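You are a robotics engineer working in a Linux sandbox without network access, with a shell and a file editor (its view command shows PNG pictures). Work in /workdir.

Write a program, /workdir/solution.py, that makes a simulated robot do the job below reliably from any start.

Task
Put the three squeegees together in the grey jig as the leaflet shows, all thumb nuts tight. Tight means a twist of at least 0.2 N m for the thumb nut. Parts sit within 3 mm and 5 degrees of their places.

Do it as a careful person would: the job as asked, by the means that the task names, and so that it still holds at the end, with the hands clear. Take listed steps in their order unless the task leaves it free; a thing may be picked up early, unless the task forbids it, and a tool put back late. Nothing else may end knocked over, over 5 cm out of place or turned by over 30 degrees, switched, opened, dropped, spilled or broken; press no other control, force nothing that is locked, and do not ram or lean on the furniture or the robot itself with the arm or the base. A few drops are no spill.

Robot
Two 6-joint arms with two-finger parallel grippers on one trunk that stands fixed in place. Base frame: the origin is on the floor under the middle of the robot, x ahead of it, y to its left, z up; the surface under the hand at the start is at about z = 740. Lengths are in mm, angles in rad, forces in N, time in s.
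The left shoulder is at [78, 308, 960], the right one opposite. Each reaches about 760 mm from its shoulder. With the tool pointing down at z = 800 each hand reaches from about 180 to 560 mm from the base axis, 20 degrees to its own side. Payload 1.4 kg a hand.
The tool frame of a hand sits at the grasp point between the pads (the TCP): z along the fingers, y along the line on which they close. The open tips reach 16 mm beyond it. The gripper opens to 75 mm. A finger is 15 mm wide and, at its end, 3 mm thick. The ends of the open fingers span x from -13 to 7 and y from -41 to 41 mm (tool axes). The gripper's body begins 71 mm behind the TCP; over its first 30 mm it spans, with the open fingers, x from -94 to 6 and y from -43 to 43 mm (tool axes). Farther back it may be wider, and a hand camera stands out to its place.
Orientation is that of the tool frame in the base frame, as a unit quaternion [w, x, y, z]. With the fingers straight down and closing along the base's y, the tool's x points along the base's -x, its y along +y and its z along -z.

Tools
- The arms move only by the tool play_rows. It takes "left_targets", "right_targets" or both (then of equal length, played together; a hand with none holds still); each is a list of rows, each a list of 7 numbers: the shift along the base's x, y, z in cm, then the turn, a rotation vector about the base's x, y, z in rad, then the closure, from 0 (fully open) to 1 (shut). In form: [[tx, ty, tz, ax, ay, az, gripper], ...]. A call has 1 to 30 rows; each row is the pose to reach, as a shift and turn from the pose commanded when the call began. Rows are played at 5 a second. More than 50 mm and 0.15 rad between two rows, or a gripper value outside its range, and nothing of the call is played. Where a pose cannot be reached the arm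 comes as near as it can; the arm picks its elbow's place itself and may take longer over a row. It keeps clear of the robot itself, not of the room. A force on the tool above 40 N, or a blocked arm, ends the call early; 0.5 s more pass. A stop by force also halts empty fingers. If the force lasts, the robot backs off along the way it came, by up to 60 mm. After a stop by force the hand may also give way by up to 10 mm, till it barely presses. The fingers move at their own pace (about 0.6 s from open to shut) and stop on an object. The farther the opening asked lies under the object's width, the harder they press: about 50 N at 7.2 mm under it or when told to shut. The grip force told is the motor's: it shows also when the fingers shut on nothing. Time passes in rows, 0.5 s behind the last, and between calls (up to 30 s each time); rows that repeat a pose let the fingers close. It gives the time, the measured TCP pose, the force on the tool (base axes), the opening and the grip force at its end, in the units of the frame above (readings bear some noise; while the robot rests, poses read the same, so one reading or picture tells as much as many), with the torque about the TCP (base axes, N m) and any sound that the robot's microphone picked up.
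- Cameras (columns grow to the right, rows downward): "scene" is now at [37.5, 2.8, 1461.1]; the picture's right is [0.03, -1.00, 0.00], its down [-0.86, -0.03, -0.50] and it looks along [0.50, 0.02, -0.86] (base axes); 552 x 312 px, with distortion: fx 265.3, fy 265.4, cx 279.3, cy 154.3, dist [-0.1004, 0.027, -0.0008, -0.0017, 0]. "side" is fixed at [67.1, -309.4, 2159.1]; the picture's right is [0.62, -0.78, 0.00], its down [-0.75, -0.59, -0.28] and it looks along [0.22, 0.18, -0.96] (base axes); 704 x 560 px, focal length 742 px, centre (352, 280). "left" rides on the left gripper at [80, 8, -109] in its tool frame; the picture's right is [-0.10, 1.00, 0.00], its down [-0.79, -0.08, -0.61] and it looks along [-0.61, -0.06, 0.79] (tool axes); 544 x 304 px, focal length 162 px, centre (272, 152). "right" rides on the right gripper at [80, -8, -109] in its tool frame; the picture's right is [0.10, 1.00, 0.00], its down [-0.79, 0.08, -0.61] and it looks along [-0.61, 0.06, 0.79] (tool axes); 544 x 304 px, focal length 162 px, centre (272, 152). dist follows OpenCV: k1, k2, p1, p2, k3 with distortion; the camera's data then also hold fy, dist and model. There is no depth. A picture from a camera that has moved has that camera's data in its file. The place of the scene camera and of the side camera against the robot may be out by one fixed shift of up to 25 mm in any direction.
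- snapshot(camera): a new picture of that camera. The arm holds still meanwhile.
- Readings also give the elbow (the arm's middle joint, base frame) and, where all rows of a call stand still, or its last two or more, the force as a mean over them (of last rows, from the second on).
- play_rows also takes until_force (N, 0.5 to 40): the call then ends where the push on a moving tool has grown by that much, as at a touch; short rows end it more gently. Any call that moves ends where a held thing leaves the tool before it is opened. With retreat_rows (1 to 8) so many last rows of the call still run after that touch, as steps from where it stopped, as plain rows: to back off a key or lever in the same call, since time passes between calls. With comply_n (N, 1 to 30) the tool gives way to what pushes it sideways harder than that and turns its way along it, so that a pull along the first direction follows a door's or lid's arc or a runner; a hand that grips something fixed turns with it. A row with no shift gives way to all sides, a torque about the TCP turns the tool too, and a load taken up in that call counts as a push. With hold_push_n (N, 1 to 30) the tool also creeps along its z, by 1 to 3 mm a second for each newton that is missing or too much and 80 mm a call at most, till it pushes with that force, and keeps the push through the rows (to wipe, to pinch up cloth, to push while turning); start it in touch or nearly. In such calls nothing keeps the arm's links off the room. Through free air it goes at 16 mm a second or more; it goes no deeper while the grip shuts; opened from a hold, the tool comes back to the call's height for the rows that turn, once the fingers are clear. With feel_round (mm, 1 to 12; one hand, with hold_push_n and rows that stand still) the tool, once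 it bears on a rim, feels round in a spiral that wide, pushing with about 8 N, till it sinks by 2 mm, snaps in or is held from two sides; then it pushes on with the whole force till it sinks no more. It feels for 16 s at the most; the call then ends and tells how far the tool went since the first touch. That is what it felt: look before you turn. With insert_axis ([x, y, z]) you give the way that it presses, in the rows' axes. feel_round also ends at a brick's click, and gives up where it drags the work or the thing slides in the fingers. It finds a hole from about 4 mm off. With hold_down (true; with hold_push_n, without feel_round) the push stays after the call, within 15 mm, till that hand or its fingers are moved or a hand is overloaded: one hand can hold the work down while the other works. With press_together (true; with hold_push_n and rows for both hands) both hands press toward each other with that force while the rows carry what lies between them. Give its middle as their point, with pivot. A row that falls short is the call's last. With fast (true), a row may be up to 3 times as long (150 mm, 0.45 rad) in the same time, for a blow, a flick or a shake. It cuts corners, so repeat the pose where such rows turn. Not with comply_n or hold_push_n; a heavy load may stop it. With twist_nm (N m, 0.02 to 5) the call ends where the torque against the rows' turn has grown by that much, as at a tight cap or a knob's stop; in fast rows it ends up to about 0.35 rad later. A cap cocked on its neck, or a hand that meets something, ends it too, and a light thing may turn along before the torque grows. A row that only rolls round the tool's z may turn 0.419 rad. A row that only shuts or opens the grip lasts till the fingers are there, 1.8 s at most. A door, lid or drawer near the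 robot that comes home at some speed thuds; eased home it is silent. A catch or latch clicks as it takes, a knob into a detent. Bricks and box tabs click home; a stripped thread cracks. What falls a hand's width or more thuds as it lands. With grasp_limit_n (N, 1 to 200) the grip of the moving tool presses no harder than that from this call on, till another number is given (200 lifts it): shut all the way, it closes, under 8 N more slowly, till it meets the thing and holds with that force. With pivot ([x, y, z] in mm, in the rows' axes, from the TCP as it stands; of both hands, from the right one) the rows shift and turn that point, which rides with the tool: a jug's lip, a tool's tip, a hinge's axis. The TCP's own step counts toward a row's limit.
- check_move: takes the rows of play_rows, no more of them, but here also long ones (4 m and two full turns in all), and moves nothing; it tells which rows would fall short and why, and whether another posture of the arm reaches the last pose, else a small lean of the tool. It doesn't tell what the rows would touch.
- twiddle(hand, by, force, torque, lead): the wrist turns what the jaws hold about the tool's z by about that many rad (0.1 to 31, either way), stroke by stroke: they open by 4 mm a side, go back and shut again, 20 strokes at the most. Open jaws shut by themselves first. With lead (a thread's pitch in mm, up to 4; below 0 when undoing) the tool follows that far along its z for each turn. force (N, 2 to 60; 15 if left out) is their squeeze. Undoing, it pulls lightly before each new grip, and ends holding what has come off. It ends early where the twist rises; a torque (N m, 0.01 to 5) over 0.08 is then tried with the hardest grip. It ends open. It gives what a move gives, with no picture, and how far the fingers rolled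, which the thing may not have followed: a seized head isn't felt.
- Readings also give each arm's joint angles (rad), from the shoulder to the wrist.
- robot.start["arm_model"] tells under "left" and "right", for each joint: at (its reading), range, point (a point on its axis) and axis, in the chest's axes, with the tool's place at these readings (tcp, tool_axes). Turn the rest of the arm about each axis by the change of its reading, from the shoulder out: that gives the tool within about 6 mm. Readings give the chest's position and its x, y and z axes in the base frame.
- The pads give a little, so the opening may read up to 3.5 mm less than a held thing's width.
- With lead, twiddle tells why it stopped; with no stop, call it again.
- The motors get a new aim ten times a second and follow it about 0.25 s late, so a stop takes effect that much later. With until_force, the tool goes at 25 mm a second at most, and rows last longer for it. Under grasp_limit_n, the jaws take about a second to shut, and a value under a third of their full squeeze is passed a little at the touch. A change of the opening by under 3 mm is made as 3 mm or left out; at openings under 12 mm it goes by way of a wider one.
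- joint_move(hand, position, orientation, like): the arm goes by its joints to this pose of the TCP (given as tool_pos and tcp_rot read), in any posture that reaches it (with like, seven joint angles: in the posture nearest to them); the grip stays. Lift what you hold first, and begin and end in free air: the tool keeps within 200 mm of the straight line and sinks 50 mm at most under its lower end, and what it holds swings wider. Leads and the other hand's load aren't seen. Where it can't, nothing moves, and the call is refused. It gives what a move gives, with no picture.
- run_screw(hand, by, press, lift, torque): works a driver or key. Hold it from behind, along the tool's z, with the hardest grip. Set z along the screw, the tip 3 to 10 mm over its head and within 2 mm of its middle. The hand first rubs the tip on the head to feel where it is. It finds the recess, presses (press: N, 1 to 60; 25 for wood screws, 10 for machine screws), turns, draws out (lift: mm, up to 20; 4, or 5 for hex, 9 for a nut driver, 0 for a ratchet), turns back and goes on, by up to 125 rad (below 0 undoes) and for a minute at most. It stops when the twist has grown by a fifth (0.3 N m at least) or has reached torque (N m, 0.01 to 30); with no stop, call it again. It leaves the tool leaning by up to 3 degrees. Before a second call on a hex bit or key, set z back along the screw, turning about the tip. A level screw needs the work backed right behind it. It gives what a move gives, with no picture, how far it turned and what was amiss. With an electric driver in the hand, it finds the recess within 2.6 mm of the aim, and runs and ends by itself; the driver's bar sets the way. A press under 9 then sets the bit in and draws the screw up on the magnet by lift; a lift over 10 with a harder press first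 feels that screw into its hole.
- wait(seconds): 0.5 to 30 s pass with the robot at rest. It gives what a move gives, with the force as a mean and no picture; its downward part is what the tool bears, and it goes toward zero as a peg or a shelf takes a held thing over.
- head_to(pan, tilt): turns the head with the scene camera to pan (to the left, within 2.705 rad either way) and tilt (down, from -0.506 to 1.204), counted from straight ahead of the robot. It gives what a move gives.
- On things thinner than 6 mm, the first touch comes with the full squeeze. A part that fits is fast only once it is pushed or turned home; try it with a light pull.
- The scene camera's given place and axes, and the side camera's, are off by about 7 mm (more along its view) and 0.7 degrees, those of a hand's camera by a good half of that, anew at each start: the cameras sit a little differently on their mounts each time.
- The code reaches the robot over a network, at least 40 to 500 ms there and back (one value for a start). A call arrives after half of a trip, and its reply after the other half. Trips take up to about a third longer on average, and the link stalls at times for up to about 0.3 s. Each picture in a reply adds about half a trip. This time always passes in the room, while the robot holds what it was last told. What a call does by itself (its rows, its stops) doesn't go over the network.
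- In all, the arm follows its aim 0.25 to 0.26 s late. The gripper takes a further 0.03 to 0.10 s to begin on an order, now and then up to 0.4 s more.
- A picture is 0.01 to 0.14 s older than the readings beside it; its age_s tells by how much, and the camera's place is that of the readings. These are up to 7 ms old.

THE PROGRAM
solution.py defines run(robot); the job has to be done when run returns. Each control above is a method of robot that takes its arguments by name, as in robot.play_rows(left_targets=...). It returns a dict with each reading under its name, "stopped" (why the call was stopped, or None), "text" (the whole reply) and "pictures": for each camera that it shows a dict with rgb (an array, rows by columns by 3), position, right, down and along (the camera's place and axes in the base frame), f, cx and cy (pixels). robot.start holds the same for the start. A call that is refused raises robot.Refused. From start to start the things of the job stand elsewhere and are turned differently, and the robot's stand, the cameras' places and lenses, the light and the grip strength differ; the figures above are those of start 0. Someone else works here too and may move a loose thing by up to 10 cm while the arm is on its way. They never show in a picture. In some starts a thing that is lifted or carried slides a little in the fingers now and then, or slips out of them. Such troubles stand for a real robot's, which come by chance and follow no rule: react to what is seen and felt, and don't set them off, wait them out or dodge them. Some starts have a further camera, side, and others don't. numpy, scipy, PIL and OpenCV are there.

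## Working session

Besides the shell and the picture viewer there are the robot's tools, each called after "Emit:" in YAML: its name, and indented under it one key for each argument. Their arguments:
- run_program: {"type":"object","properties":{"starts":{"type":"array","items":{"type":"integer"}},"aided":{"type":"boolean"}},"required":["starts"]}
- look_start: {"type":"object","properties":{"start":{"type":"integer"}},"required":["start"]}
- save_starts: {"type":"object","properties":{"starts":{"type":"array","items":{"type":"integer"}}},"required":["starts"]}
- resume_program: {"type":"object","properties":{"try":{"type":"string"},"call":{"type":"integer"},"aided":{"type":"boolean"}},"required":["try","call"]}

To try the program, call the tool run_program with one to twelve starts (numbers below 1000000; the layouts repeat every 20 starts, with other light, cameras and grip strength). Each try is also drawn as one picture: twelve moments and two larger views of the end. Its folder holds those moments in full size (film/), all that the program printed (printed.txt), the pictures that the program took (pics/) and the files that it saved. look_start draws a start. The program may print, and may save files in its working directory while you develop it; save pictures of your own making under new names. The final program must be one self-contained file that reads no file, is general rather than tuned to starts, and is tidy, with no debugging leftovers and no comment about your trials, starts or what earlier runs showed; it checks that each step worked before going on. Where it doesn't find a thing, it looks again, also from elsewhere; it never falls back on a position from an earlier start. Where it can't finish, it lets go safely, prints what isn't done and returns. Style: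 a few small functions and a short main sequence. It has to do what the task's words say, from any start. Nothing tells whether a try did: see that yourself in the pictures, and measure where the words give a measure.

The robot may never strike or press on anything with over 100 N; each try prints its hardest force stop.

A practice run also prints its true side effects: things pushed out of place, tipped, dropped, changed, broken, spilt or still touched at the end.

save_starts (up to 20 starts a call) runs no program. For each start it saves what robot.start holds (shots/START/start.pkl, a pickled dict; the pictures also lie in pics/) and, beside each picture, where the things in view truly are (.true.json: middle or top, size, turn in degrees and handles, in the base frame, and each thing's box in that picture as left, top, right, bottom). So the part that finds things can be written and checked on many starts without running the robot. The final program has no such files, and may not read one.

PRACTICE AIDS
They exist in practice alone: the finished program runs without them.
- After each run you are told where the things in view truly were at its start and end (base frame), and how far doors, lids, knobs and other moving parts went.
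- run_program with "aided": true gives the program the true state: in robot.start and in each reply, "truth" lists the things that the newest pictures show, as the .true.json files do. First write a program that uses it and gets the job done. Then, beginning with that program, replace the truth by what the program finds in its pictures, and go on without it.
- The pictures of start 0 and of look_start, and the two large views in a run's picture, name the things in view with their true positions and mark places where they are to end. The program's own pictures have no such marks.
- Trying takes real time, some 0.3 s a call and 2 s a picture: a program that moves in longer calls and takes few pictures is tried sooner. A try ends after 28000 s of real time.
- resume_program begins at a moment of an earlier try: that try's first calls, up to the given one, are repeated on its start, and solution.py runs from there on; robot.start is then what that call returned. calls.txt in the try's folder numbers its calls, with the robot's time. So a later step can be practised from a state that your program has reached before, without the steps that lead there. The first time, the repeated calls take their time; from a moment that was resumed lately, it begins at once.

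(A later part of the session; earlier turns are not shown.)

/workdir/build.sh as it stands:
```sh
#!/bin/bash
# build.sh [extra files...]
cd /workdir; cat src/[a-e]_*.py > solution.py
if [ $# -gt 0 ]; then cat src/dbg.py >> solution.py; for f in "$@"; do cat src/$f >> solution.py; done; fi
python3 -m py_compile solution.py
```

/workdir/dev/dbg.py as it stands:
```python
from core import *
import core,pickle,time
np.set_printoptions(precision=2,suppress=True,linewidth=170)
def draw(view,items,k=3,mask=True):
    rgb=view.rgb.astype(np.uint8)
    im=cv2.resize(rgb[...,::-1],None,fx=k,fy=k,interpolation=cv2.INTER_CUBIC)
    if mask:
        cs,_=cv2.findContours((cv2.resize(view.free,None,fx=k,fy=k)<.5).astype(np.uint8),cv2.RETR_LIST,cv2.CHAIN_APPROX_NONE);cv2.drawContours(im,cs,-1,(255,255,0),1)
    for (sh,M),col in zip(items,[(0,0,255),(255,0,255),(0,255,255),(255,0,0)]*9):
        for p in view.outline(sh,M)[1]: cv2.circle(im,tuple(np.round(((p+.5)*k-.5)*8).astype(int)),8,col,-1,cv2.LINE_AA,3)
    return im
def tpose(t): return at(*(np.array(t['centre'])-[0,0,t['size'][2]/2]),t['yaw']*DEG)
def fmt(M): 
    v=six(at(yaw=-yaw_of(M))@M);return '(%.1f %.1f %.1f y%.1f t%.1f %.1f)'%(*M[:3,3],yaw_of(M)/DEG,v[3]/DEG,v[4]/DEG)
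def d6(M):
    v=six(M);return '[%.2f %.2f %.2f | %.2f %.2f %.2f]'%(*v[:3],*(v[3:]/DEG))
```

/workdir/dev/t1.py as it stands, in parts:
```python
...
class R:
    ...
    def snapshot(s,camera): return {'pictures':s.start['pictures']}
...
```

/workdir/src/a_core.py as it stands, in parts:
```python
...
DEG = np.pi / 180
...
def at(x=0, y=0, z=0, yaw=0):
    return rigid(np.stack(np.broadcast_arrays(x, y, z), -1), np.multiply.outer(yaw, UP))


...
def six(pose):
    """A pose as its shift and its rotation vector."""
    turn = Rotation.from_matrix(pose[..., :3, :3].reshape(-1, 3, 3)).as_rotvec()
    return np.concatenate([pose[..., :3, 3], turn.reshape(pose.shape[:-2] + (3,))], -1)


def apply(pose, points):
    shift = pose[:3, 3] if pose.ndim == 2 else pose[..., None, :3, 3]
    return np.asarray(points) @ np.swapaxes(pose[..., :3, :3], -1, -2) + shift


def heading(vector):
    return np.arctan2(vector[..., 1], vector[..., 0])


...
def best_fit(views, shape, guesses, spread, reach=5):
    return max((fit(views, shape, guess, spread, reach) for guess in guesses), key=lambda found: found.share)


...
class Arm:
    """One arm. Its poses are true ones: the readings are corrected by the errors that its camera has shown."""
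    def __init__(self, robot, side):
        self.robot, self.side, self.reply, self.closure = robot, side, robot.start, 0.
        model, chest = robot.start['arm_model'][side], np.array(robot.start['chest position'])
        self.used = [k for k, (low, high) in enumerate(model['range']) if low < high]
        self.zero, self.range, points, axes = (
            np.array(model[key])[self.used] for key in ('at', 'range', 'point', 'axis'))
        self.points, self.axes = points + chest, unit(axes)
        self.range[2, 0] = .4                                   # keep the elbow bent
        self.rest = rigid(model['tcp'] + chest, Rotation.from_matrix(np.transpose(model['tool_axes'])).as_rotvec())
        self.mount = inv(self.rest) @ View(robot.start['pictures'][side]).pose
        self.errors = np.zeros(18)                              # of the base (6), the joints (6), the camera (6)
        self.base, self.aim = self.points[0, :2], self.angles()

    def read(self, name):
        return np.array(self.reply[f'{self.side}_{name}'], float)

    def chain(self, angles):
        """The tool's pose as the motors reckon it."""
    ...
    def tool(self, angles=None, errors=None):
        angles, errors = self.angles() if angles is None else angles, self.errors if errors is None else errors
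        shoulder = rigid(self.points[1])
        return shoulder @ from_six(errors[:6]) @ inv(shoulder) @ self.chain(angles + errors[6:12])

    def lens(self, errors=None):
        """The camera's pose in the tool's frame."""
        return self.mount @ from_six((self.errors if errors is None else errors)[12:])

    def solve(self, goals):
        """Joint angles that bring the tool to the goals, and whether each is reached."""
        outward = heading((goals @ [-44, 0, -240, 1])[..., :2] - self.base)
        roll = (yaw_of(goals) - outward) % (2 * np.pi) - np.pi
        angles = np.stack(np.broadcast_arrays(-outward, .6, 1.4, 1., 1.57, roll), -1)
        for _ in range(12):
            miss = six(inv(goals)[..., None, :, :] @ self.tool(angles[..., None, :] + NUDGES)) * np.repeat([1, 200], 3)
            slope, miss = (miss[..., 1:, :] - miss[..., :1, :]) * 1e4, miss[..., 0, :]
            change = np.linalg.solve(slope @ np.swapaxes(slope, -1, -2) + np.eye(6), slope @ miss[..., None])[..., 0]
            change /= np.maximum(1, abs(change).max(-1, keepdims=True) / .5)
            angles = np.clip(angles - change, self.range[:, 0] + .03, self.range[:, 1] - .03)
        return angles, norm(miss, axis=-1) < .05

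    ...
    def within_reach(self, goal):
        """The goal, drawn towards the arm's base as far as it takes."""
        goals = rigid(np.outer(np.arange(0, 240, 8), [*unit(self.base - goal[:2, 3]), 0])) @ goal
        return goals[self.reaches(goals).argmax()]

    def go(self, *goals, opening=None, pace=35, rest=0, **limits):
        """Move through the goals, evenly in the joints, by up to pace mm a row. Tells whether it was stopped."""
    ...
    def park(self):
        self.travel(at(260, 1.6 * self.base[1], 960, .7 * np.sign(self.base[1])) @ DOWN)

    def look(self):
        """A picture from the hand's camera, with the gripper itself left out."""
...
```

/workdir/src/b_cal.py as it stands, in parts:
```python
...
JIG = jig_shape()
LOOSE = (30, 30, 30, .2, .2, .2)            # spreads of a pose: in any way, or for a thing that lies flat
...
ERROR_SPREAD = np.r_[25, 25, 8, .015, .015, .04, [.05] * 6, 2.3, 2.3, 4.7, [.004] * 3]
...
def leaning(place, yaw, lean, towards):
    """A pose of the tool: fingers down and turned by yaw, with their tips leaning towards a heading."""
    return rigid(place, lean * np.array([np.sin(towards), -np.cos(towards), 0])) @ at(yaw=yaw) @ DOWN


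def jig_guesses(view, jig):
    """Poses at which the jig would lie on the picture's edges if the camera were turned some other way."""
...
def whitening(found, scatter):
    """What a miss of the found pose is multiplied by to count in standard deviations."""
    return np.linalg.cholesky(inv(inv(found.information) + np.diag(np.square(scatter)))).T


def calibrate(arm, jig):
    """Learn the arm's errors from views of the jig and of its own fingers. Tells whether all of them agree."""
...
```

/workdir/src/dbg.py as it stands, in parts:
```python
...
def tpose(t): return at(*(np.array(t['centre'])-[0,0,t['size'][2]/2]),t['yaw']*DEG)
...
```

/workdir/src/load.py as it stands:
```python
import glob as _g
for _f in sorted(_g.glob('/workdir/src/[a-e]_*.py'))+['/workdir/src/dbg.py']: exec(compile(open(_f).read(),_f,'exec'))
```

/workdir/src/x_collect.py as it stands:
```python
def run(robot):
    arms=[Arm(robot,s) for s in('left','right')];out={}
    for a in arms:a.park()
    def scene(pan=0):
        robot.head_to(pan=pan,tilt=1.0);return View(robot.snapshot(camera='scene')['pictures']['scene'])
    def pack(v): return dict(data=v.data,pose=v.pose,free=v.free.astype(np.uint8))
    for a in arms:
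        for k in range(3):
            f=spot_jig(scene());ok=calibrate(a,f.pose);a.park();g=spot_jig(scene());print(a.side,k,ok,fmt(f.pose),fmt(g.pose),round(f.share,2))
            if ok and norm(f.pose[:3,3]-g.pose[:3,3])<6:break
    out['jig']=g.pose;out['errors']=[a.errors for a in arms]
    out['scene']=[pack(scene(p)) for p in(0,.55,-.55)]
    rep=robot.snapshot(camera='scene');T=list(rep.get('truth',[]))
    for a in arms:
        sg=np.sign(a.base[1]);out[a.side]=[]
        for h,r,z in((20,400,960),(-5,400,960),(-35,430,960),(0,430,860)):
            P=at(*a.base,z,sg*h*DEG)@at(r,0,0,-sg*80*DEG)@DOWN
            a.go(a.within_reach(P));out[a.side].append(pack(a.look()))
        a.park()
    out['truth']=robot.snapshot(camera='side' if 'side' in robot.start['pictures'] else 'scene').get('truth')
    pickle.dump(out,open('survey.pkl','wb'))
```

```bash
cd /workdir; python3 - <<'E'
import pickle
s=pickle.load(open('shots/0/start.pkl','rb'));print(s['arm_model']['right']['axis'])
t=open('src/a_core.py').read()
t=t.replace("""        angles = np.stack(np.broadcast_arrays(-outward, .6, 1.4, 1., 1.57, roll), -1)
""","""        sense = self.axes[0, 2]
        angles = np.stack(np.broadcast_arrays(sense * outward, .6, 1.4, 1., 1.57, -sense * roll), -1)
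""")
open('src/a_core.py','w').write(t)
E
cat > tmp/t_ik.py <<'E'
exec(open('/workdir/src/load.py').read())
s=pickle.load(open(f'/workdir/shots/0/start.pkl','rb'))
class R: start=s
rng=np.random.default_rng(0)
for side in('left','right'):
    a=Arm(R,side);q=np.c_[rng.uniform(-1.2,1.2,3000),rng.uniform(0,1.5,3000),rng.uniform(.45,2.3,3000),rng.uniform(-.5,1.5,3000),rng.uniform(.8,2.3,3000),rng.uniform(-2,2,3000)]
    G=a.tool(q);k=(G[:,2,2]<-.7)&(G[:,2,3]>740)&(G[:,2,3]<1000);an,ok=a.solve(G[k]);print(side,k.sum(),ok.mean(),np.abs(an-q[k])[ok].max());print(q[k][~ok][:8])
E
python3 tmp/t_ik.py; ./build.sh x_collect.py
```

```text
[[0.0, 0.0, 1.0], [-0.2333, 0.9724, 0.0], [0.0, 0.0, 0.0], [-0.2333, 0.9724, 0.0], [-0.2333, 0.9724, 0.0], [-0.9724, -0.2333, -0.0023], [0.0013, 0.0046, -1.0]]
left 687 1.0 1.4155343563970746e-14
[]
right 669 1.0 1.8041124150158794e-14
[]
```

Emit:
run_program:
  starts: [20,22,23,25,27,29,31,35]
  aided: true

```text
start 20: the program ran to its end; ended at 107 s after 91 calls; force stops 0; side effects: none; picture: runs/021_start20/film.png
truly, at the start (base frame, mm): squeegee jig middle [500.0, -50.0, 752.0], turned -90.0 degrees; long squeegee handle middle [624.0, 318.0, 766.0], turned -91.0 degrees; orange squeegee rubber middle [636.0, -367.0, 760.0], turned -89.0 degrees; long clamp bar middle [433.0, -370.0, 759.0], turned -89.0 degrees; medium squeegee handle middle [527.0, 240.0, 766.0], turned -88.0 degrees; green squeegee rubber middle [568.0, -368.0, 760.0], turned -89.0 degrees; medium clamp bar middle [383.0, -370.0, 759.0], turned -89.0 degrees; short squeegee handle middle [440.0, 237.0, 766.0], turned -88.0 degrees; blue squeegee rubber middle [500.0, -369.0, 760.0], turned -89.0 degrees; short clamp bar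 middle [333.0, -371.0, 759.0], turned -89.0 degrees; thumb nut middle [506.0, 383.0, 748.0], turned 176.0 degrees; thumb nut middle [445.0, 371.0, 752.0], turned 81.0 degrees; thumb nut middle [312.0, 343.0, 757.0], turned 95.0 degrees; thumb nut middle [540.0, 131.0, 757.0], turned -157.0 degrees; thumb nut middle [380.0, 276.0, 757.0], turned 171.0 degrees; thumb nut middle [320.0, 298.0, 757.0], turned -5.0 degrees
truly, at the end (base frame, mm): squeegee jig middle [500.0, -50.0, 752.0], turned -90.0 degrees; long squeegee handle middle [624.0, 318.0, 766.0], turned -91.0 degrees; orange squeegee rubber middle [636.0, -367.0, 760.0], turned -89.0 degrees; long clamp bar middle [433.0, -370.0, 759.0], turned -89.0 degrees; medium squeegee handle middle [527.0, 240.0, 766.0], turned -88.0 degrees; green squeegee rubber middle [568.0, -368.0, 760.0], turned -89.0 degrees; medium clamp bar middle [383.0, -370.0, 759.0], turned -89.0 degrees; short squeegee handle middle [440.0, 237.0, 766.0], turned -88.0 degrees; blue squeegee rubber middle [500.0, -369.0, 760.0], turned -89.0 degrees; short clamp bar middle [333.0, -371.0, 759.0], turned -89.0 degrees; thumb nut middle [506.0, 383.0, 748.0], turned 176.0 degrees; thumb nut middle [445.0, 371.0, 752.0], turned 81.0 degrees; thumb nut middle [312.0, 343.0, 757.0], turned 95.0 degrees; thumb nut middle [540.0, 131.0, 757.0], turned -157.0 degrees; thumb nut middle [380.0, 276.0, 757.0], turned 171.0 degrees; thumb nut middle [320.0, 298.0, 757.0], turned -5.0 degrees
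cal left 13 0.84 1.0 [ 5.71 21.13  1.11] [ 0.88 -0.66  0.32 -0.57  0.12  0.59 -1.71 -2.58  0.98] [ 2.1  -3.23 -3.97]
left 0 True (512.3 -30.4 740.0 y-90.0 t0.2 -0.0) (512.3 -30.5 740.0 y-90.0 t0.2 -0.0) 0.8
cal right 13 0.91 1.0 [18.3  20.39 -0.91] [-0.69 -1.1   0.08  0.24  0.56  0.58  1.05  1.05  1.48] [-2.79 -0.33  5.84]
right 0 True (512.1 -30.5 740.0 y-89.9 t0.2 -0.0) (512.2 -30.5 740.0 y-90.0 t0.2 -0.0) 0.79

start 22: the program ran to its end; ended at 122 s after 91 calls; force stops 0; side effects: none; picture: runs/021_start22/film.png
truly, at the start (base frame, mm): squeegee jig middle [400.0, 100.0, 752.0], turned -90.0 degrees; long squeegee handle middle [579.0, 451.0, 766.0], turned 95.0 degrees; orange squeegee rubber middle [533.0, -181.0, 760.0], turned -90.0 degrees; long clamp bar middle [330.0, -183.0, 759.0], turned -90.0 degrees; medium squeegee handle middle [463.0, 424.0, 766.0], turned -98.0 degrees; green squeegee rubber middle [465.0, -182.0, 760.0], turned -90.0 degrees; medium clamp bar middle [280.0, -183.0, 759.0], turned -90.0 degrees; short squeegee handle middle [372.0, 432.0, 766.0], turned 97.0 degrees; blue squeegee rubber middle [397.0, -182.0, 760.0], turned -90.0 degrees; short clamp bar middle [230.0, -184.0, 759.0], turned -90.0 degrees; thumb nut middle [473.0, 288.0, 757.0], turned -94.0 degrees; thumb nut middle [232.0, 328.0, 757.0], turned 39.0 degrees; thumb nut middle [375.0, 348.0, 757.0], turned 149.0 degrees; thumb nut middle [363.0, 516.0, 757.0], turned -178.0 degrees; thumb nut middle [203.0, 273.0, 753.0], turned -84.0 degrees; thumb nut middle [301.0, 288.0, 757.0], turned -85.0 degrees
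truly, at the end (base frame, mm): squeegee jig middle [400.0, 100.0, 752.0], turned -90.0 degrees; long squeegee handle middle [579.0, 451.0, 766.0], turned 95.0 degrees; orange squeegee rubber middle [533.0, -181.0, 760.0], turned -90.0 degrees; long clamp bar middle [330.0, -183.0, 759.0], turned -90.0 degrees; medium squeegee handle middle [463.0, 424.0, 766.0], turned -98.0 degrees; green squeegee rubber middle [465.0, -182.0, 760.0], turned -90.0 degrees; medium clamp bar middle [280.0, -183.0, 759.0], turned -90.0 degrees; short squeegee handle middle [372.0, 432.0, 766.0], turned 97.0 degrees; blue squeegee rubber middle [397.0, -182.0, 760.0], turned -90.0 degrees; short clamp bar middle [230.0, -184.0, 759.0], turned -90.0 degrees; thumb nut middle [473.0, 288.0, 757.0], turned -94.0 degrees; thumb nut middle [232.0, 328.0, 757.0], turned 39.0 degrees; thumb nut middle [375.0, 348.0, 757.0], turned 149.0 degrees; thumb nut middle [363.0, 516.0, 757.0], turned -178.0 degrees; thumb nut middle [203.0, 273.0, 753.0], turned -84.0 degrees; thumb nut middle [301.0, 288.0, 757.0], turned -85.0 degrees
cal left 13 0.8 1.0 [11.13 -3.34  1.33] [ 0.33 -0.2  -0.25  0.4  -0.32  0.31 -3.5   2.06 -0.82] [ 0.82 -2.27  7.56]
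left 0 True (423.3 99.8 740.0 y-90.3 t0.2 0.1) (423.4 99.8 740.0 y-90.3 t0.2 0.1) 0.8
cal right 13 0.98 1.0 [28.59 -1.06 -1.28] [-0.73 -0.58  0.01 -0.07 -0.37  0.9   1.2   0.68  5.75] [1.88 2.18 5.39]
right 0 True (423.4 99.8 740.0 y-90.3 t0.2 0.1) (423.4 99.8 740.0 y-90.3 t0.2 0.1) 0.82

start 23: the program ran to its end; ended at 224 s after 155 calls; force stops 0; side effects: none; picture: runs/021_start23/film.png
truly, at the start (base frame, mm): squeegee jig middle [500.0, 100.0, 752.0], turned -90.0 degrees; long squeegee handle middle [662.0, 469.0, 766.0], turned -90.0 degrees; orange squeegee rubber middle [633.0, -184.0, 760.0], turned -91.0 degrees; long clamp bar middle [431.0, -179.0, 759.0], turned -91.0 degrees; medium squeegee handle middle [542.0, 388.0, 766.0], turned -91.0 degrees; green squeegee rubber middle [565.0, -183.0, 760.0], turned -91.0 degrees; medium clamp bar middle [381.0, -178.0, 759.0], turned -91.0 degrees; short squeegee handle middle [455.0, 389.0, 766.0], turned -91.0 degrees; blue squeegee rubber middle [497.0, -181.0, 760.0], turned -91.0 degrees; short clamp bar middle [331.0, -177.0, 759.0], turned -91.0 degrees; thumb nut middle [307.0, 465.0, 753.0], turned -91.0 degrees; thumb nut middle [421.0, 287.0, 757.0], turned -28.0 degrees; thumb nut middle [584.0, 520.0, 752.0], turned -178.0 degrees; thumb nut middle [505.0, 511.0, 757.0], turned -25.0 degrees; thumb nut middle [421.0, 511.0, 757.0], turned 80.0 degrees; thumb nut middle [336.0, 332.0, 757.0], turned -81.0 degrees
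truly, at the end (base frame, mm): squeegee jig middle [500.0, 100.0, 752.0], turned -90.0 degrees; long squeegee handle middle [662.0, 469.0, 766.0], turned -90.0 degrees; orange squeegee rubber middle [633.0, -184.0, 760.0], turned -91.0 degrees; long clamp bar middle [431.0, -179.0, 759.0], turned -91.0 degrees; medium squeegee handle middle [542.0, 388.0, 766.0], turned -91.0 degrees; green squeegee rubber middle [565.0, -183.0, 760.0], turned -91.0 degrees; medium clamp bar middle [381.0, -178.0, 759.0], turned -91.0 degrees; short squeegee handle middle [455.0, 389.0, 766.0], turned -91.0 degrees; blue squeegee rubber middle [497.0, -181.0, 760.0], turned -91.0 degrees; short clamp bar middle [331.0, -177.0, 759.0], turned -91.0 degrees; thumb nut middle [307.0, 465.0, 753.0], turned -91.0 degrees; thumb nut middle [421.0, 287.0, 757.0], turned -28.0 degrees; thumb nut middle [584.0, 520.0, 752.0], turned -178.0 degrees; thumb nut middle [505.0, 511.0, 757.0], turned -25.0 degrees; thumb nut middle [421.0, 511.0, 757.0], turned 80.0 degrees; thumb nut middle [336.0, 332.0, 757.0], turned -81.0 degrees
cal left 13 1.15 1.0 [-6.79  7.35  3.29] [ 0.28 -0.58  0.01 -0.07  0.42  0.41 -4.15  1.18 -0.8 ] [ 1.18 -0.94  0.79]
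left 0 True (511.0 112.4 740.0 y-89.4 t0.2 0.0) (511.0 112.4 740.0 y-89.4 t0.2 0.0) 0.88
cal right 12 3.41 1.0 [24.16  2.06  3.98] [-0.35  0.35  0.36  0.61  2.3  -2.41  5.42  0.09 -0.39] [-1.1  -3.15  6.41]
right 0 False (511.0 112.4 740.0 y-89.4 t0.2 0.0) (511.0 112.4 740.0 y-89.4 t0.1 0.0) 0.89
cal right 12 3.2 1.0 [26.17  3.77 -0.52] [ 0.35 -1.36  0.27  0.47  3.3  -1.92  5.62 -0.62 -0.67] [-0.93 -2.9   6.38]
right 1 False (511.0 112.4 740.0 y-89.4 t0.1 0.0) (511.0 112.4 740.0 y-89.4 t0.2 0.0) 0.89
cal right 12 3.36 1.0 [24.94  4.03 -0.86] [-0.67  0.09  0.27  0.49  1.54 -2.12  5.89 -0.33 -0.59] [-1.05 -3.2   6.45]
right 2 False (511.0 112.4 740.0 y-89.4 t0.2 0.0) (511.0 112.4 740.0 y-89.4 t0.1 0.0) 0.88

start 25: the program ran to its end; ended at 145 s after 91 calls; force stops 0; side effects: none; picture: runs/021_start25/film.png
truly, at the start (base frame, mm): squeegee jig middle [456.0, 110.0, 752.0], turned 92.0 degrees; long squeegee handle middle [638.0, 404.0, 766.0], turned -89.0 degrees; orange squeegee rubber middle [630.0, -183.0, 760.0], turned -90.0 degrees; long clamp bar middle [427.0, -184.0, 759.0], turned -90.0 degrees; medium squeegee handle middle [551.0, 402.0, 766.0], turned -89.0 degrees; green squeegee rubber middle [562.0, -183.0, 760.0], turned -90.0 degrees; medium clamp bar middle [377.0, -184.0, 759.0], turned -90.0 degrees; short squeegee handle middle [414.0, 418.0, 766.0], turned 89.0 degrees; blue squeegee rubber middle [494.0, -184.0, 760.0], turned -90.0 degrees; short clamp bar middle [327.0, -184.0, 759.0], turned -90.0 degrees; thumb nut middle [486.0, 308.0, 757.0], turned 151.0 degrees; thumb nut middle [567.0, 520.0, 757.0], turned -57.0 degrees; thumb nut middle [349.0, 358.0, 757.0], turned 26.0 degrees; thumb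 nut middle [342.0, 512.0, 757.0], turned -114.0 degrees; thumb nut middle [328.0, 458.0, 757.0], turned 17.0 degrees; thumb nut middle [444.0, 539.0, 753.0], turned 179.0 degrees
truly, at the end (base frame, mm): squeegee jig middle [456.0, 110.0, 752.0], turned 92.0 degrees; long squeegee handle middle [638.0, 404.0, 766.0], turned -89.0 degrees; orange squeegee rubber middle [630.0, -183.0, 760.0], turned -90.0 degrees; long clamp bar middle [427.0, -184.0, 759.0], turned -90.0 degrees; medium squeegee handle middle [551.0, 402.0, 766.0], turned -89.0 degrees; green squeegee rubber middle [562.0, -183.0, 760.0], turned -90.0 degrees; medium clamp bar middle [377.0, -184.0, 759.0], turned -90.0 degrees; short squeegee handle middle [414.0, 418.0, 766.0], turned 89.0 degrees; blue squeegee rubber middle [494.0, -184.0, 760.0], turned -90.0 degrees; short clamp bar middle [327.0, -184.0, 759.0], turned -90.0 degrees; thumb nut middle [486.0, 308.0, 757.0], turned 151.0 degrees; thumb nut middle [567.0, 520.0, 757.0], turned -57.0 degrees; thumb nut middle [349.0, 358.0, 757.0], turned 26.0 degrees; thumb nut middle [342.0, 512.0, 757.0], turned -114.0 degrees; thumb nut middle [328.0, 458.0, 757.0], turned 17.0 degrees; thumb nut middle [444.0, 539.0, 753.0], turned 179.0 degrees
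cal left 13 0.94 1.0 [-0.33  6.58  3.22] [ 0.12 -0.26 -0.3   0.44  0.02  1.59  1.58  0.87 -0.4 ] [ 2.62  0.19 -0.99]
left 0 True (439.0 115.5 740.0 y91.1 t0.0 -0.0) (439.0 115.5 740.0 y91.1 t0.0 -0.0) 0.99
cal right 13 0.97 1.0 [-32.18   8.48   4.67] [-0.63 -0.56 -0.56 -0.76  0.46  0.65 -3.02 -1.87  1.73] [-1.15  1.24 -3.4 ]
right 0 True (438.9 115.5 740.0 y91.1 t0.0 -0.0) (439.0 115.5 740.0 y91.1 t0.0 -0.0) 0.99

start 27: the program ran to its end; ended at 116 s after 91 calls; force stops 0; side effects: none; picture: runs/021_start27/film.png
truly, at the start (base frame, mm): squeegee jig middle [500.0, 0.0, 752.0], turned -90.0 degrees; long squeegee handle middle [631.0, 351.0, 766.0], turned 88.0 degrees; orange squeegee rubber middle [638.0, -290.0, 760.0], turned -86.0 degrees; long clamp bar middle [435.0, -304.0, 759.0], turned -86.0 degrees; medium squeegee handle middle [603.0, 191.0, 766.0], turned -170.0 degrees; green squeegee rubber middle [570.0, -294.0, 760.0], turned -86.0 degrees; medium clamp bar middle [386.0, -308.0, 759.0], turned -86.0 degrees; short squeegee handle middle [461.0, 295.0, 766.0], turned -90.0 degrees; blue squeegee rubber middle [502.0, -299.0, 760.0], turned -86.0 degrees; short clamp bar middle [336.0, -311.0, 759.0], turned -86.0 degrees; thumb nut middle [561.0, 354.0, 757.0], turned 31.0 degrees; thumb nut middle [465.0, 406.0, 757.0], turned -1.0 degrees; thumb nut middle [332.0, 432.0, 749.0], turned 65.0 degrees; thumb nut middle [487.0, 183.0, 757.0], turned 25.0 degrees; thumb nut middle [437.0, 200.0, 757.0], turned 15.0 degrees; thumb nut middle [373.0, 261.0, 757.0], turned 58.0 degrees
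truly, at the end (base frame, mm): squeegee jig middle [500.0, 0.0, 752.0], turned -90.0 degrees; long squeegee handle middle [631.0, 351.0, 766.0], turned 88.0 degrees; orange squeegee rubber middle [638.0, -290.0, 760.0], turned -86.0 degrees; long clamp bar middle [435.0, -304.0, 759.0], turned -86.0 degrees; medium squeegee handle middle [603.0, 191.0, 766.0], turned -170.0 degrees; green squeegee rubber middle [570.0, -294.0, 760.0], turned -86.0 degrees; medium clamp bar middle [386.0, -308.0, 759.0], turned -86.0 degrees; short squeegee handle middle [461.0, 295.0, 766.0], turned -90.0 degrees; blue squeegee rubber middle [502.0, -299.0, 760.0], turned -86.0 degrees; short clamp bar middle [336.0, -311.0, 759.0], turned -86.0 degrees; thumb nut middle [561.0, 354.0, 757.0], turned 31.0 degrees; thumb nut middle [465.0, 406.0, 757.0], turned -1.0 degrees; thumb nut middle [332.0, 432.0, 749.0], turned 65.0 degrees; thumb nut middle [487.0, 183.0, 757.0], turned 25.0 degrees; thumb nut middle [437.0, 200.0, 757.0], turned 15.0 degrees; thumb nut middle [373.0, 261.0, 757.0], turned 58.0 degrees
cal left 13 0.99 1.0 [-6.59  7.95  0.13] [ 0.68 -0.08  0.27 -0.47 -0.16  0.22  0.07 -1.51  6.03] [-4.46 -1.39  0.45]
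left 0 True (494.0 5.1 740.0 y-89.7 t0.1 0.0) (494.0 5.2 740.0 y-89.7 t0.1 0.0) 0.98
cal right 13 1.5 1.0 [ 3.23  5.97 -1.25] [-0.66 -0.26  0.1   0.18  0.7  -0.73  2.94  1.44 -1.41] [-1.02  2.13  3.31]
right 0 True (494.0 5.1 740.0 y-89.7 t0.1 0.0) (494.0 5.1 740.0 y-89.7 t0.1 0.0) 0.97

start 29: the program ran to its end; ended at 135 s after 90 calls; force stops 0; side effects: none; picture: runs/021_start29/film.png
truly, at the start (base frame, mm): squeegee jig middle [400.0, 0.0, 752.0], turned -90.0 degrees; long squeegee handle middle [548.0, 328.0, 766.0], turned -87.0 degrees; orange squeegee rubber middle [544.0, -301.0, 760.0], turned -90.0 degrees; long clamp bar middle [341.0, -301.0, 759.0], turned -90.0 degrees; medium squeegee handle middle [448.0, 299.0, 766.0], turned -87.0 degrees; green squeegee rubber middle [476.0, -301.0, 760.0], turned -90.0 degrees; medium clamp bar middle [291.0, -301.0, 759.0], turned -90.0 degrees; short squeegee handle middle [361.0, 294.0, 766.0], turned -87.0 degrees; blue squeegee rubber middle [408.0, -301.0, 760.0], turned -90.0 degrees; short clamp bar middle [241.0, -301.0, 759.0], turned -90.0 degrees; thumb nut middle [308.0, 209.0, 757.0], turned -73.0 degrees; thumb nut middle [209.0, 402.0, 751.0], turned -26.0 degrees; thumb nut middle [407.0, 432.0, 750.0], turned 36.0 degrees; thumb nut middle [389.0, 209.0, 757.0], turned -154.0 degrees; thumb nut middle [209.0, 330.0, 753.0], turned -86.0 degrees; thumb nut middle [221.0, 216.0, 752.0], turned -24.0 degrees
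truly, at the end (base frame, mm): squeegee jig middle [400.0, 0.0, 752.0], turned -90.0 degrees; long squeegee handle middle [548.0, 328.0, 766.0], turned -87.0 degrees; orange squeegee rubber middle [544.0, -301.0, 760.0], turned -90.0 degrees; long clamp bar middle [341.0, -301.0, 759.0], turned -90.0 degrees; medium squeegee handle middle [448.0, 299.0, 766.0], turned -87.0 degrees; green squeegee rubber middle [476.0, -301.0, 760.0], turned -90.0 degrees; medium clamp bar middle [291.0, -301.0, 759.0], turned -90.0 degrees; short squeegee handle middle [361.0, 294.0, 766.0], turned -87.0 degrees; blue squeegee rubber middle [408.0, -301.0, 760.0], turned -90.0 degrees; short clamp bar middle [241.0, -301.0, 759.0], turned -90.0 degrees; thumb nut middle [308.0, 209.0, 757.0], turned -73.0 degrees; thumb nut middle [209.0, 402.0, 751.0], turned -26.0 degrees; thumb nut middle [407.0, 432.0, 750.0], turned 36.0 degrees; thumb nut middle [389.0, 209.0, 757.0], turned -154.0 degrees; thumb nut middle [209.0, 330.0, 753.0], turned -86.0 degrees; thumb nut middle [221.0, 216.0, 752.0], turned -24.0 degrees
cal left 13 0.93 1.0 [13.6  -3.89  1.68] [ 0.64 -0.02  0.36 -0.58 -0.22  0.64  0.64 -1.07  2.6 ] [ 2.52  1.25 -1.4 ]
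left 0 True (412.0 -2.5 740.0 y-89.4 t0.1 -0.0) (412.0 -2.5 740.0 y-89.4 t0.1 -0.0) 0.92
cal right 13 0.84 1.0 [ 8.24 -7.9   2.75] [-0.66 -0.3   0.11  0.12 -0.18  0.72 -2.31 -1.23  1.66] [2.72 0.13 1.85]
right 0 True (411.9 -2.5 740.0 y-89.4 t0.1 -0.0) (412.0 -2.4 740.0 y-89.4 t0.1 -0.0) 0.91

start 31: the program ran to its end; ended at 125 s after 91 calls; force stops 0; side effects: none; picture: runs/021_start31/film.png
truly, at the start (base frame, mm): squeegee jig middle [500.0, 100.0, 752.0], turned -90.0 degrees; long squeegee handle middle [671.0, 477.0, 766.0], turned 100.0 degrees; orange squeegee rubber middle [639.0, -196.0, 760.0], turned -90.0 degrees; long clamp bar middle [436.0, -195.0, 759.0], turned -90.0 degrees; medium squeegee handle middle [539.0, 405.0, 766.0], turned -92.0 degrees; green squeegee rubber middle [571.0, -196.0, 760.0], turned -90.0 degrees; medium clamp bar middle [386.0, -194.0, 759.0], turned -90.0 degrees; short squeegee handle middle [367.0, 392.0, 766.0], turned -106.0 degrees; blue squeegee rubber middle [503.0, -195.0, 760.0], turned -90.0 degrees; short clamp bar middle [336.0, -194.0, 759.0], turned -90.0 degrees; thumb nut middle [448.0, 260.0, 748.0], turned 17.0 degrees; thumb nut middle [371.0, 520.0, 757.0], turned 94.0 degrees; thumb nut middle [512.0, 267.0, 753.0], turned 177.0 degrees; thumb nut middle [438.0, 518.0, 757.0], turned -96.0 degrees; thumb nut middle [331.0, 289.0, 757.0], turned 62.0 degrees; thumb nut middle [607.0, 319.0, 757.0], turned -91.0 degrees
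truly, at the end (base frame, mm): squeegee jig middle [500.0, 100.0, 752.0], turned -90.0 degrees; long squeegee handle middle [671.0, 477.0, 766.0], turned 100.0 degrees; orange squeegee rubber middle [639.0, -196.0, 760.0], turned -90.0 degrees; long clamp bar middle [436.0, -195.0, 759.0], turned -90.0 degrees; medium squeegee handle middle [539.0, 405.0, 766.0], turned -92.0 degrees; green squeegee rubber middle [571.0, -196.0, 760.0], turned -90.0 degrees; medium clamp bar middle [386.0, -194.0, 759.0], turned -90.0 degrees; short squeegee handle middle [367.0, 392.0, 766.0], turned -106.0 degrees; blue squeegee rubber middle [503.0, -195.0, 760.0], turned -90.0 degrees; short clamp bar middle [336.0, -194.0, 759.0], turned -90.0 degrees; thumb nut middle [448.0, 260.0, 748.0], turned 17.0 degrees; thumb nut middle [371.0, 520.0, 757.0], turned 94.0 degrees; thumb nut middle [512.0, 267.0, 753.0], turned 177.0 degrees; thumb nut middle [438.0, 518.0, 757.0], turned -96.0 degrees; thumb nut middle [331.0, 289.0, 757.0], turned 62.0 degrees; thumb nut middle [607.0, 319.0, 757.0], turned -91.0 degrees
cal left 13 1.06 1.0 [10.45 -2.1   1.84] [ 0.2  -1.01 -0.25  0.38  1.15  0.25  0.51  2.37 -0.72] [ 1.14 -4.93  3.43]
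left 0 True (507.4 101.3 740.0 y-89.9 t0.0 -0.0) (507.4 101.3 740.0 y-89.9 t0.0 -0.0) 0.98
cal right 13 1.12 1.0 [10.96  3.26  1.93] [-0.55 -0.51 -0.02 -0.05 -0.08  1.1  -0.03  0.21 -1.34] [ 2.28 -0.87  0.12]
right 0 True (507.4 101.2 740.0 y-90.0 t0.0 -0.0) (507.5 101.2 740.0 y-90.0 t0.0 -0.0) 0.99

start 35: the program ran to its end; ended at 122 s after 91 calls; force stops 0; side effects: none; picture: runs/021_start35/film.png
truly, at the start (base frame, mm): squeegee jig middle [500.0, 0.0, 752.0], turned -90.0 degrees; long squeegee handle middle [636.0, 373.0, 766.0], turned -103.0 degrees; orange squeegee rubber middle [629.0, -309.0, 760.0], turned -91.0 degrees; long clamp bar middle [426.0, -307.0, 759.0], turned -91.0 degrees; medium squeegee handle middle [534.0, 291.0, 766.0], turned -94.0 degrees; green squeegee rubber middle [561.0, -308.0, 760.0], turned -91.0 degrees; medium clamp bar middle [376.0, -306.0, 759.0], turned -91.0 degrees; short squeegee handle middle [447.0, 297.0, 766.0], turned -94.0 degrees; blue squeegee rubber middle [493.0, -307.0, 760.0], turned -91.0 degrees; short clamp bar middle [326.0, -306.0, 759.0], turned -91.0 degrees; thumb nut middle [446.0, 377.0, 757.0], turned -164.0 degrees; thumb nut middle [346.0, 416.0, 757.0], turned -84.0 degrees; thumb nut middle [312.0, 214.0, 757.0], turned 20.0 degrees; thumb nut middle [645.0, 180.0, 757.0], turned 141.0 degrees; thumb nut middle [379.0, 168.0, 752.0], turned -33.0 degrees; thumb nut middle [595.0, 148.0, 753.0], turned -5.0 degrees
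truly, at the end (base frame, mm): squeegee jig middle [500.0, 0.0, 752.0], turned -90.0 degrees; long squeegee handle middle [636.0, 373.0, 766.0], turned -103.0 degrees; orange squeegee rubber middle [629.0, -309.0, 760.0], turned -91.0 degrees; long clamp bar middle [426.0, -307.0, 759.0], turned -91.0 degrees; medium squeegee handle middle [534.0, 291.0, 766.0], turned -94.0 degrees; green squeegee rubber middle [561.0, -308.0, 760.0], turned -91.0 degrees; medium clamp bar middle [376.0, -306.0, 759.0], turned -91.0 degrees; short squeegee handle middle [447.0, 297.0, 766.0], turned -94.0 degrees; blue squeegee rubber middle [493.0, -307.0, 760.0], turned -91.0 degrees; short clamp bar middle [326.0, -306.0, 759.0], turned -91.0 degrees; thumb nut middle [446.0, 377.0, 757.0], turned -164.0 degrees; thumb nut middle [346.0, 416.0, 757.0], turned -84.0 degrees; thumb nut middle [312.0, 214.0, 757.0], turned 20.0 degrees; thumb nut middle [645.0, 180.0, 757.0], turned 141.0 degrees; thumb nut middle [379.0, 168.0, 752.0], turned -33.0 degrees; thumb nut middle [595.0, 148.0, 753.0], turned -5.0 degrees
cal left 13 1.11 1.0 [ -6.4  -21.21  -0.98] [ 0.65  0.09  0.14 -0.15 -0.4   0.25  1.63  0.65 -0.66] [ 4.06 -1.71 -4.56]
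left 0 True (489.1 -16.9 740.0 y-89.8 t0.1 -0.1) (489.1 -16.9 740.0 y-89.8 t0.1 -0.1) 0.99
cal right 13 1.91 1.0 [-20.52 -25.9   11.  ] [-0.37 -0.01  0.04 -0.07  0.22  2.16 -5.41 -2.82  2.56] [ 4.72 -0.48  6.24]
right 0 True (489.1 -16.9 740.0 y-89.8 t0.1 -0.1) (489.1 -16.9 740.0 y-89.8 t0.1 -0.1) 0.99
```

```bash
cd /workdir; cat > src/x_res.py <<'E'
def run(robot):
    arms=[Arm(robot,s) for s in('left','right')];out=[]
    for a in arms:a.park()
    robot.head_to(pan=0,tilt=1.0);rep=robot.snapshot(camera='scene')
    jig=tpose([t for t in rep['truth'] if 'jig' in t['name']][0]);a=arms[1];print(calibrate(a,jig));rng=np.random.default_rng(1)
    outward=heading(jig[:2,3]-a.base)
    for k in range(70):
        yaw=outward+rng.uniform(-100,100)*DEG;lean=rng.choice([0,0,5,10,20,28])*DEG
        place=apply(at(*jig[:2,3]+[-50,0],rng.uniform(830,870),yaw),[-rng.uniform(20,110),0,0]);before=a.angles()
        a.go(a.within_reach(leaning(place,yaw,lean,outward+rng.uniform(-120,120)*DEG)));v=a.look()
        f=best_fit([v],JIG,[jig],LOOSE,8)
        if f.share<.7: f=best_fit([v],JIG,jig_guesses(v,jig),LOOSE,8)
        out.append(dict(q=a.angles(),before=before,seen=inv(v.pose)@f.pose,share=f.share,scale=whitening(f,[.7]*3+[.0025]*3),info=f.information))
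    a.park();pickle.dump(dict(jig=jig,out=out,start=robot.start,errors=a.errors),open('res.pkl','wb'))
    print(robot.snapshot(camera='scene')['truth'][0]['centre'])
E
./build.sh x_res.py
```

```text
(no output)
```

Emit:
run_program:
  starts: [23,35]
  aided: true

```text
start 23: the program ran to its end; ended at 295 s after 175 calls; force stops 0; side effects: none; picture: runs/022_start23/film.png
truly, at the start (base frame, mm): squeegee jig middle [500.0, 100.0, 752.0], turned -90.0 degrees; long squeegee handle middle [662.0, 469.0, 766.0], turned -90.0 degrees; orange squeegee rubber middle [633.0, -184.0, 760.0], turned -91.0 degrees; long clamp bar middle [431.0, -179.0, 759.0], turned -91.0 degrees; medium squeegee handle middle [542.0, 388.0, 766.0], turned -91.0 degrees; green squeegee rubber middle [565.0, -183.0, 760.0], turned -91.0 degrees; medium clamp bar middle [381.0, -178.0, 759.0], turned -91.0 degrees; short squeegee handle middle [455.0, 389.0, 766.0], turned -91.0 degrees; blue squeegee rubber middle [497.0, -181.0, 760.0], turned -91.0 degrees; short clamp bar middle [331.0, -177.0, 759.0], turned -91.0 degrees; thumb nut middle [307.0, 465.0, 753.0], turned -91.0 degrees; thumb nut middle [421.0, 287.0, 757.0], turned -28.0 degrees; thumb nut middle [584.0, 520.0, 752.0], turned -178.0 degrees; thumb nut middle [505.0, 511.0, 757.0], turned -25.0 degrees; thumb nut middle [421.0, 511.0, 757.0], turned 80.0 degrees; thumb nut middle [336.0, 332.0, 757.0], turned -81.0 degrees
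truly, at the end (base frame, mm): squeegee jig middle [500.0, 100.0, 752.0], turned -90.0 degrees; long squeegee handle middle [662.0, 469.0, 766.0], turned -90.0 degrees; orange squeegee rubber middle [633.0, -184.0, 760.0], turned -91.0 degrees; long clamp bar middle [431.0, -179.0, 759.0], turned -91.0 degrees; medium squeegee handle middle [542.0, 388.0, 766.0], turned -91.0 degrees; green squeegee rubber middle [565.0, -183.0, 760.0], turned -91.0 degrees; medium clamp bar middle [381.0, -178.0, 759.0], turned -91.0 degrees; short squeegee handle middle [455.0, 389.0, 766.0], turned -91.0 degrees; blue squeegee rubber middle [497.0, -181.0, 760.0], turned -91.0 degrees; short clamp bar middle [331.0, -177.0, 759.0], turned -91.0 degrees; thumb nut middle [307.0, 465.0, 753.0], turned -91.0 degrees; thumb nut middle [421.0, 287.0, 757.0], turned -28.0 degrees; thumb nut middle [584.0, 520.0, 752.0], turned -178.0 degrees; thumb nut middle [505.0, 511.0, 757.0], turned -25.0 degrees; thumb nut middle [421.0, 511.0, 757.0], turned 80.0 degrees; thumb nut middle [336.0, 332.0, 757.0], turned -81.0 degrees
False
[500.0, 100.0, 752.0]

start 35: the program ran to its end; ended at 267 s after 176 calls; force stops 0; side effects: none; picture: runs/022_start35/film.png
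truly, at the start (base frame, mm): squeegee jig middle [500.0, 0.0, 752.0], turned -90.0 degrees; long squeegee handle middle [636.0, 373.0, 766.0], turned -103.0 degrees; orange squeegee rubber middle [629.0, -309.0, 760.0], turned -91.0 degrees; long clamp bar middle [426.0, -307.0, 759.0], turned -91.0 degrees; medium squeegee handle middle [534.0, 291.0, 766.0], turned -94.0 degrees; green squeegee rubber middle [561.0, -308.0, 760.0], turned -91.0 degrees; medium clamp bar middle [376.0, -306.0, 759.0], turned -91.0 degrees; short squeegee handle middle [447.0, 297.0, 766.0], turned -94.0 degrees; blue squeegee rubber middle [493.0, -307.0, 760.0], turned -91.0 degrees; short clamp bar middle [326.0, -306.0, 759.0], turned -91.0 degrees; thumb nut middle [446.0, 377.0, 757.0], turned -164.0 degrees; thumb nut middle [346.0, 416.0, 757.0], turned -84.0 degrees; thumb nut middle [312.0, 214.0, 757.0], turned 20.0 degrees; thumb nut middle [645.0, 180.0, 757.0], turned 141.0 degrees; thumb nut middle [379.0, 168.0, 752.0], turned -33.0 degrees; thumb nut middle [595.0, 148.0, 753.0], turned -5.0 degrees
truly, at the end (base frame, mm): squeegee jig middle [500.0, 0.0, 752.0], turned -90.0 degrees; long squeegee handle middle [636.0, 373.0, 766.0], turned -103.0 degrees; orange squeegee rubber middle [629.0, -309.0, 760.0], turned -91.0 degrees; long clamp bar middle [426.0, -307.0, 759.0], turned -91.0 degrees; medium squeegee handle middle [534.0, 291.0, 766.0], turned -94.0 degrees; green squeegee rubber middle [561.0, -308.0, 760.0], turned -91.0 degrees; medium clamp bar middle [376.0, -306.0, 759.0], turned -91.0 degrees; short squeegee handle middle [447.0, 297.0, 766.0], turned -94.0 degrees; blue squeegee rubber middle [493.0, -307.0, 760.0], turned -91.0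 degrees; short clamp bar middle [326.0, -306.0, 759.0], turned -91.0 degrees; thumb nut middle [446.0, 377.0, 757.0], turned -164.0 degrees; thumb nut middle [346.0, 416.0, 757.0], turned -84.0 degrees; thumb nut middle [312.0, 214.0, 757.0], turned 20.0 degrees; thumb nut middle [645.0, 180.0, 757.0], turned 141.0 degrees; thumb nut middle [379.0, 168.0, 752.0], turned -33.0 degrees; thumb nut middle [595.0, 148.0, 753.0], turned -5.0 degrees
cal right 13 2.17 1.0 [-11.55  -7.97   9.78] [-0.29 -0.04 -0.09 -0.2   0.49  1.51 -4.94 -2.86  2.48] [ 4.62 -0.48  6.43]
True
[500.0, 0.0, 752.0]
```

```bash
cd /workdir; cat > tmp/t_res.py <<'E'
exec(open('/workdir/src/load.py').read())
import matplotlib;matplotlib.use('Agg');import matplotlib.pyplot as plt
fig,ax=plt.subplots(4,6,figsize=(18,10))
for n,st in enumerate((23,35)):
    d=pickle.load(open(f'/workdir/runs/022_start{st}/res.pkl','rb'))
    class R: start=d['start']
    a=Arm(R,'right');jig=d['jig'];O=[o for o in d['out'] if o['share']>.7];print(len(O),np.round([o['share'] for o in d['out']],1))
    q=np.array([o['q'] for o in O]);seen=np.array([o['seen'] for o in O]);S=np.array([o['scale'] for o in O]);dq=q-np.array([o['before'] for o in O])
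    res=lambda e,x=0:(S@six(inv(a.tool(q+x,e)@a.lens(e)@seen)@jig)[...,None])[...,0]
    r=least_squares(lambda e:np.r_[e/ERROR_SPREAD,res(e).ravel()],np.zeros(18),x_scale=ERROR_SPREAD,loss='soft_l1',f_scale=2);e=r.x
    print('rms',np.sqrt(np.mean(res(e)**2)),e[:3],e[3:12]/DEG,e[12:15])
    r0=res(e);J=np.stack([(res(e,np.eye(6)[k]*1e-4)-r0)*1e4 for k in range(6)],-1)
    x=-np.linalg.solve(J.transpose(0,2,1)@J+np.eye(6)/.03**2,(J.transpose(0,2,1)@r0[...,None]))[...,0]/DEG
    P=a.chain(q);pitch=(q[:,1]+q[:,2]+q[:,3]-np.pi)/DEG
    xs=[q[:,0]/DEG,q[:,1]/DEG,q[:,2]/DEG,pitch,q[:,4]/DEG,q[:,5]/DEG]
    for k in range(6):
        ax[2*n,k].scatter(xs[k],x[:,k],c=np.sign(dq[:,k]),cmap='bwr');ax[2*n,k].set_title(f'{st} dq{k+1} vs own')
        ax[2*n+1,k].scatter(pitch if k!=3 else xs[5],x[:,k],c=xs[5] if k!=3 else pitch,cmap='jet');ax[2*n+1,k].set_title('vs pitch (c=roll)' if k!=3 else 'vs roll (c=pitch)')
plt.tight_layout();plt.savefig('/workdir/tmp/m.png',dpi=80)
E
python3 tmp/t_res.py
```

```text
Traceback (most recent call last):
  File "/workdir/tmp/t_res.py", line 2, in <module>
    import matplotlib;matplotlib.use('Agg');import matplotlib.pyplot as plt
    ^^^^^^^^^^^^^^^^^
ModuleNotFoundError: No module named 'matplotlib'
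```

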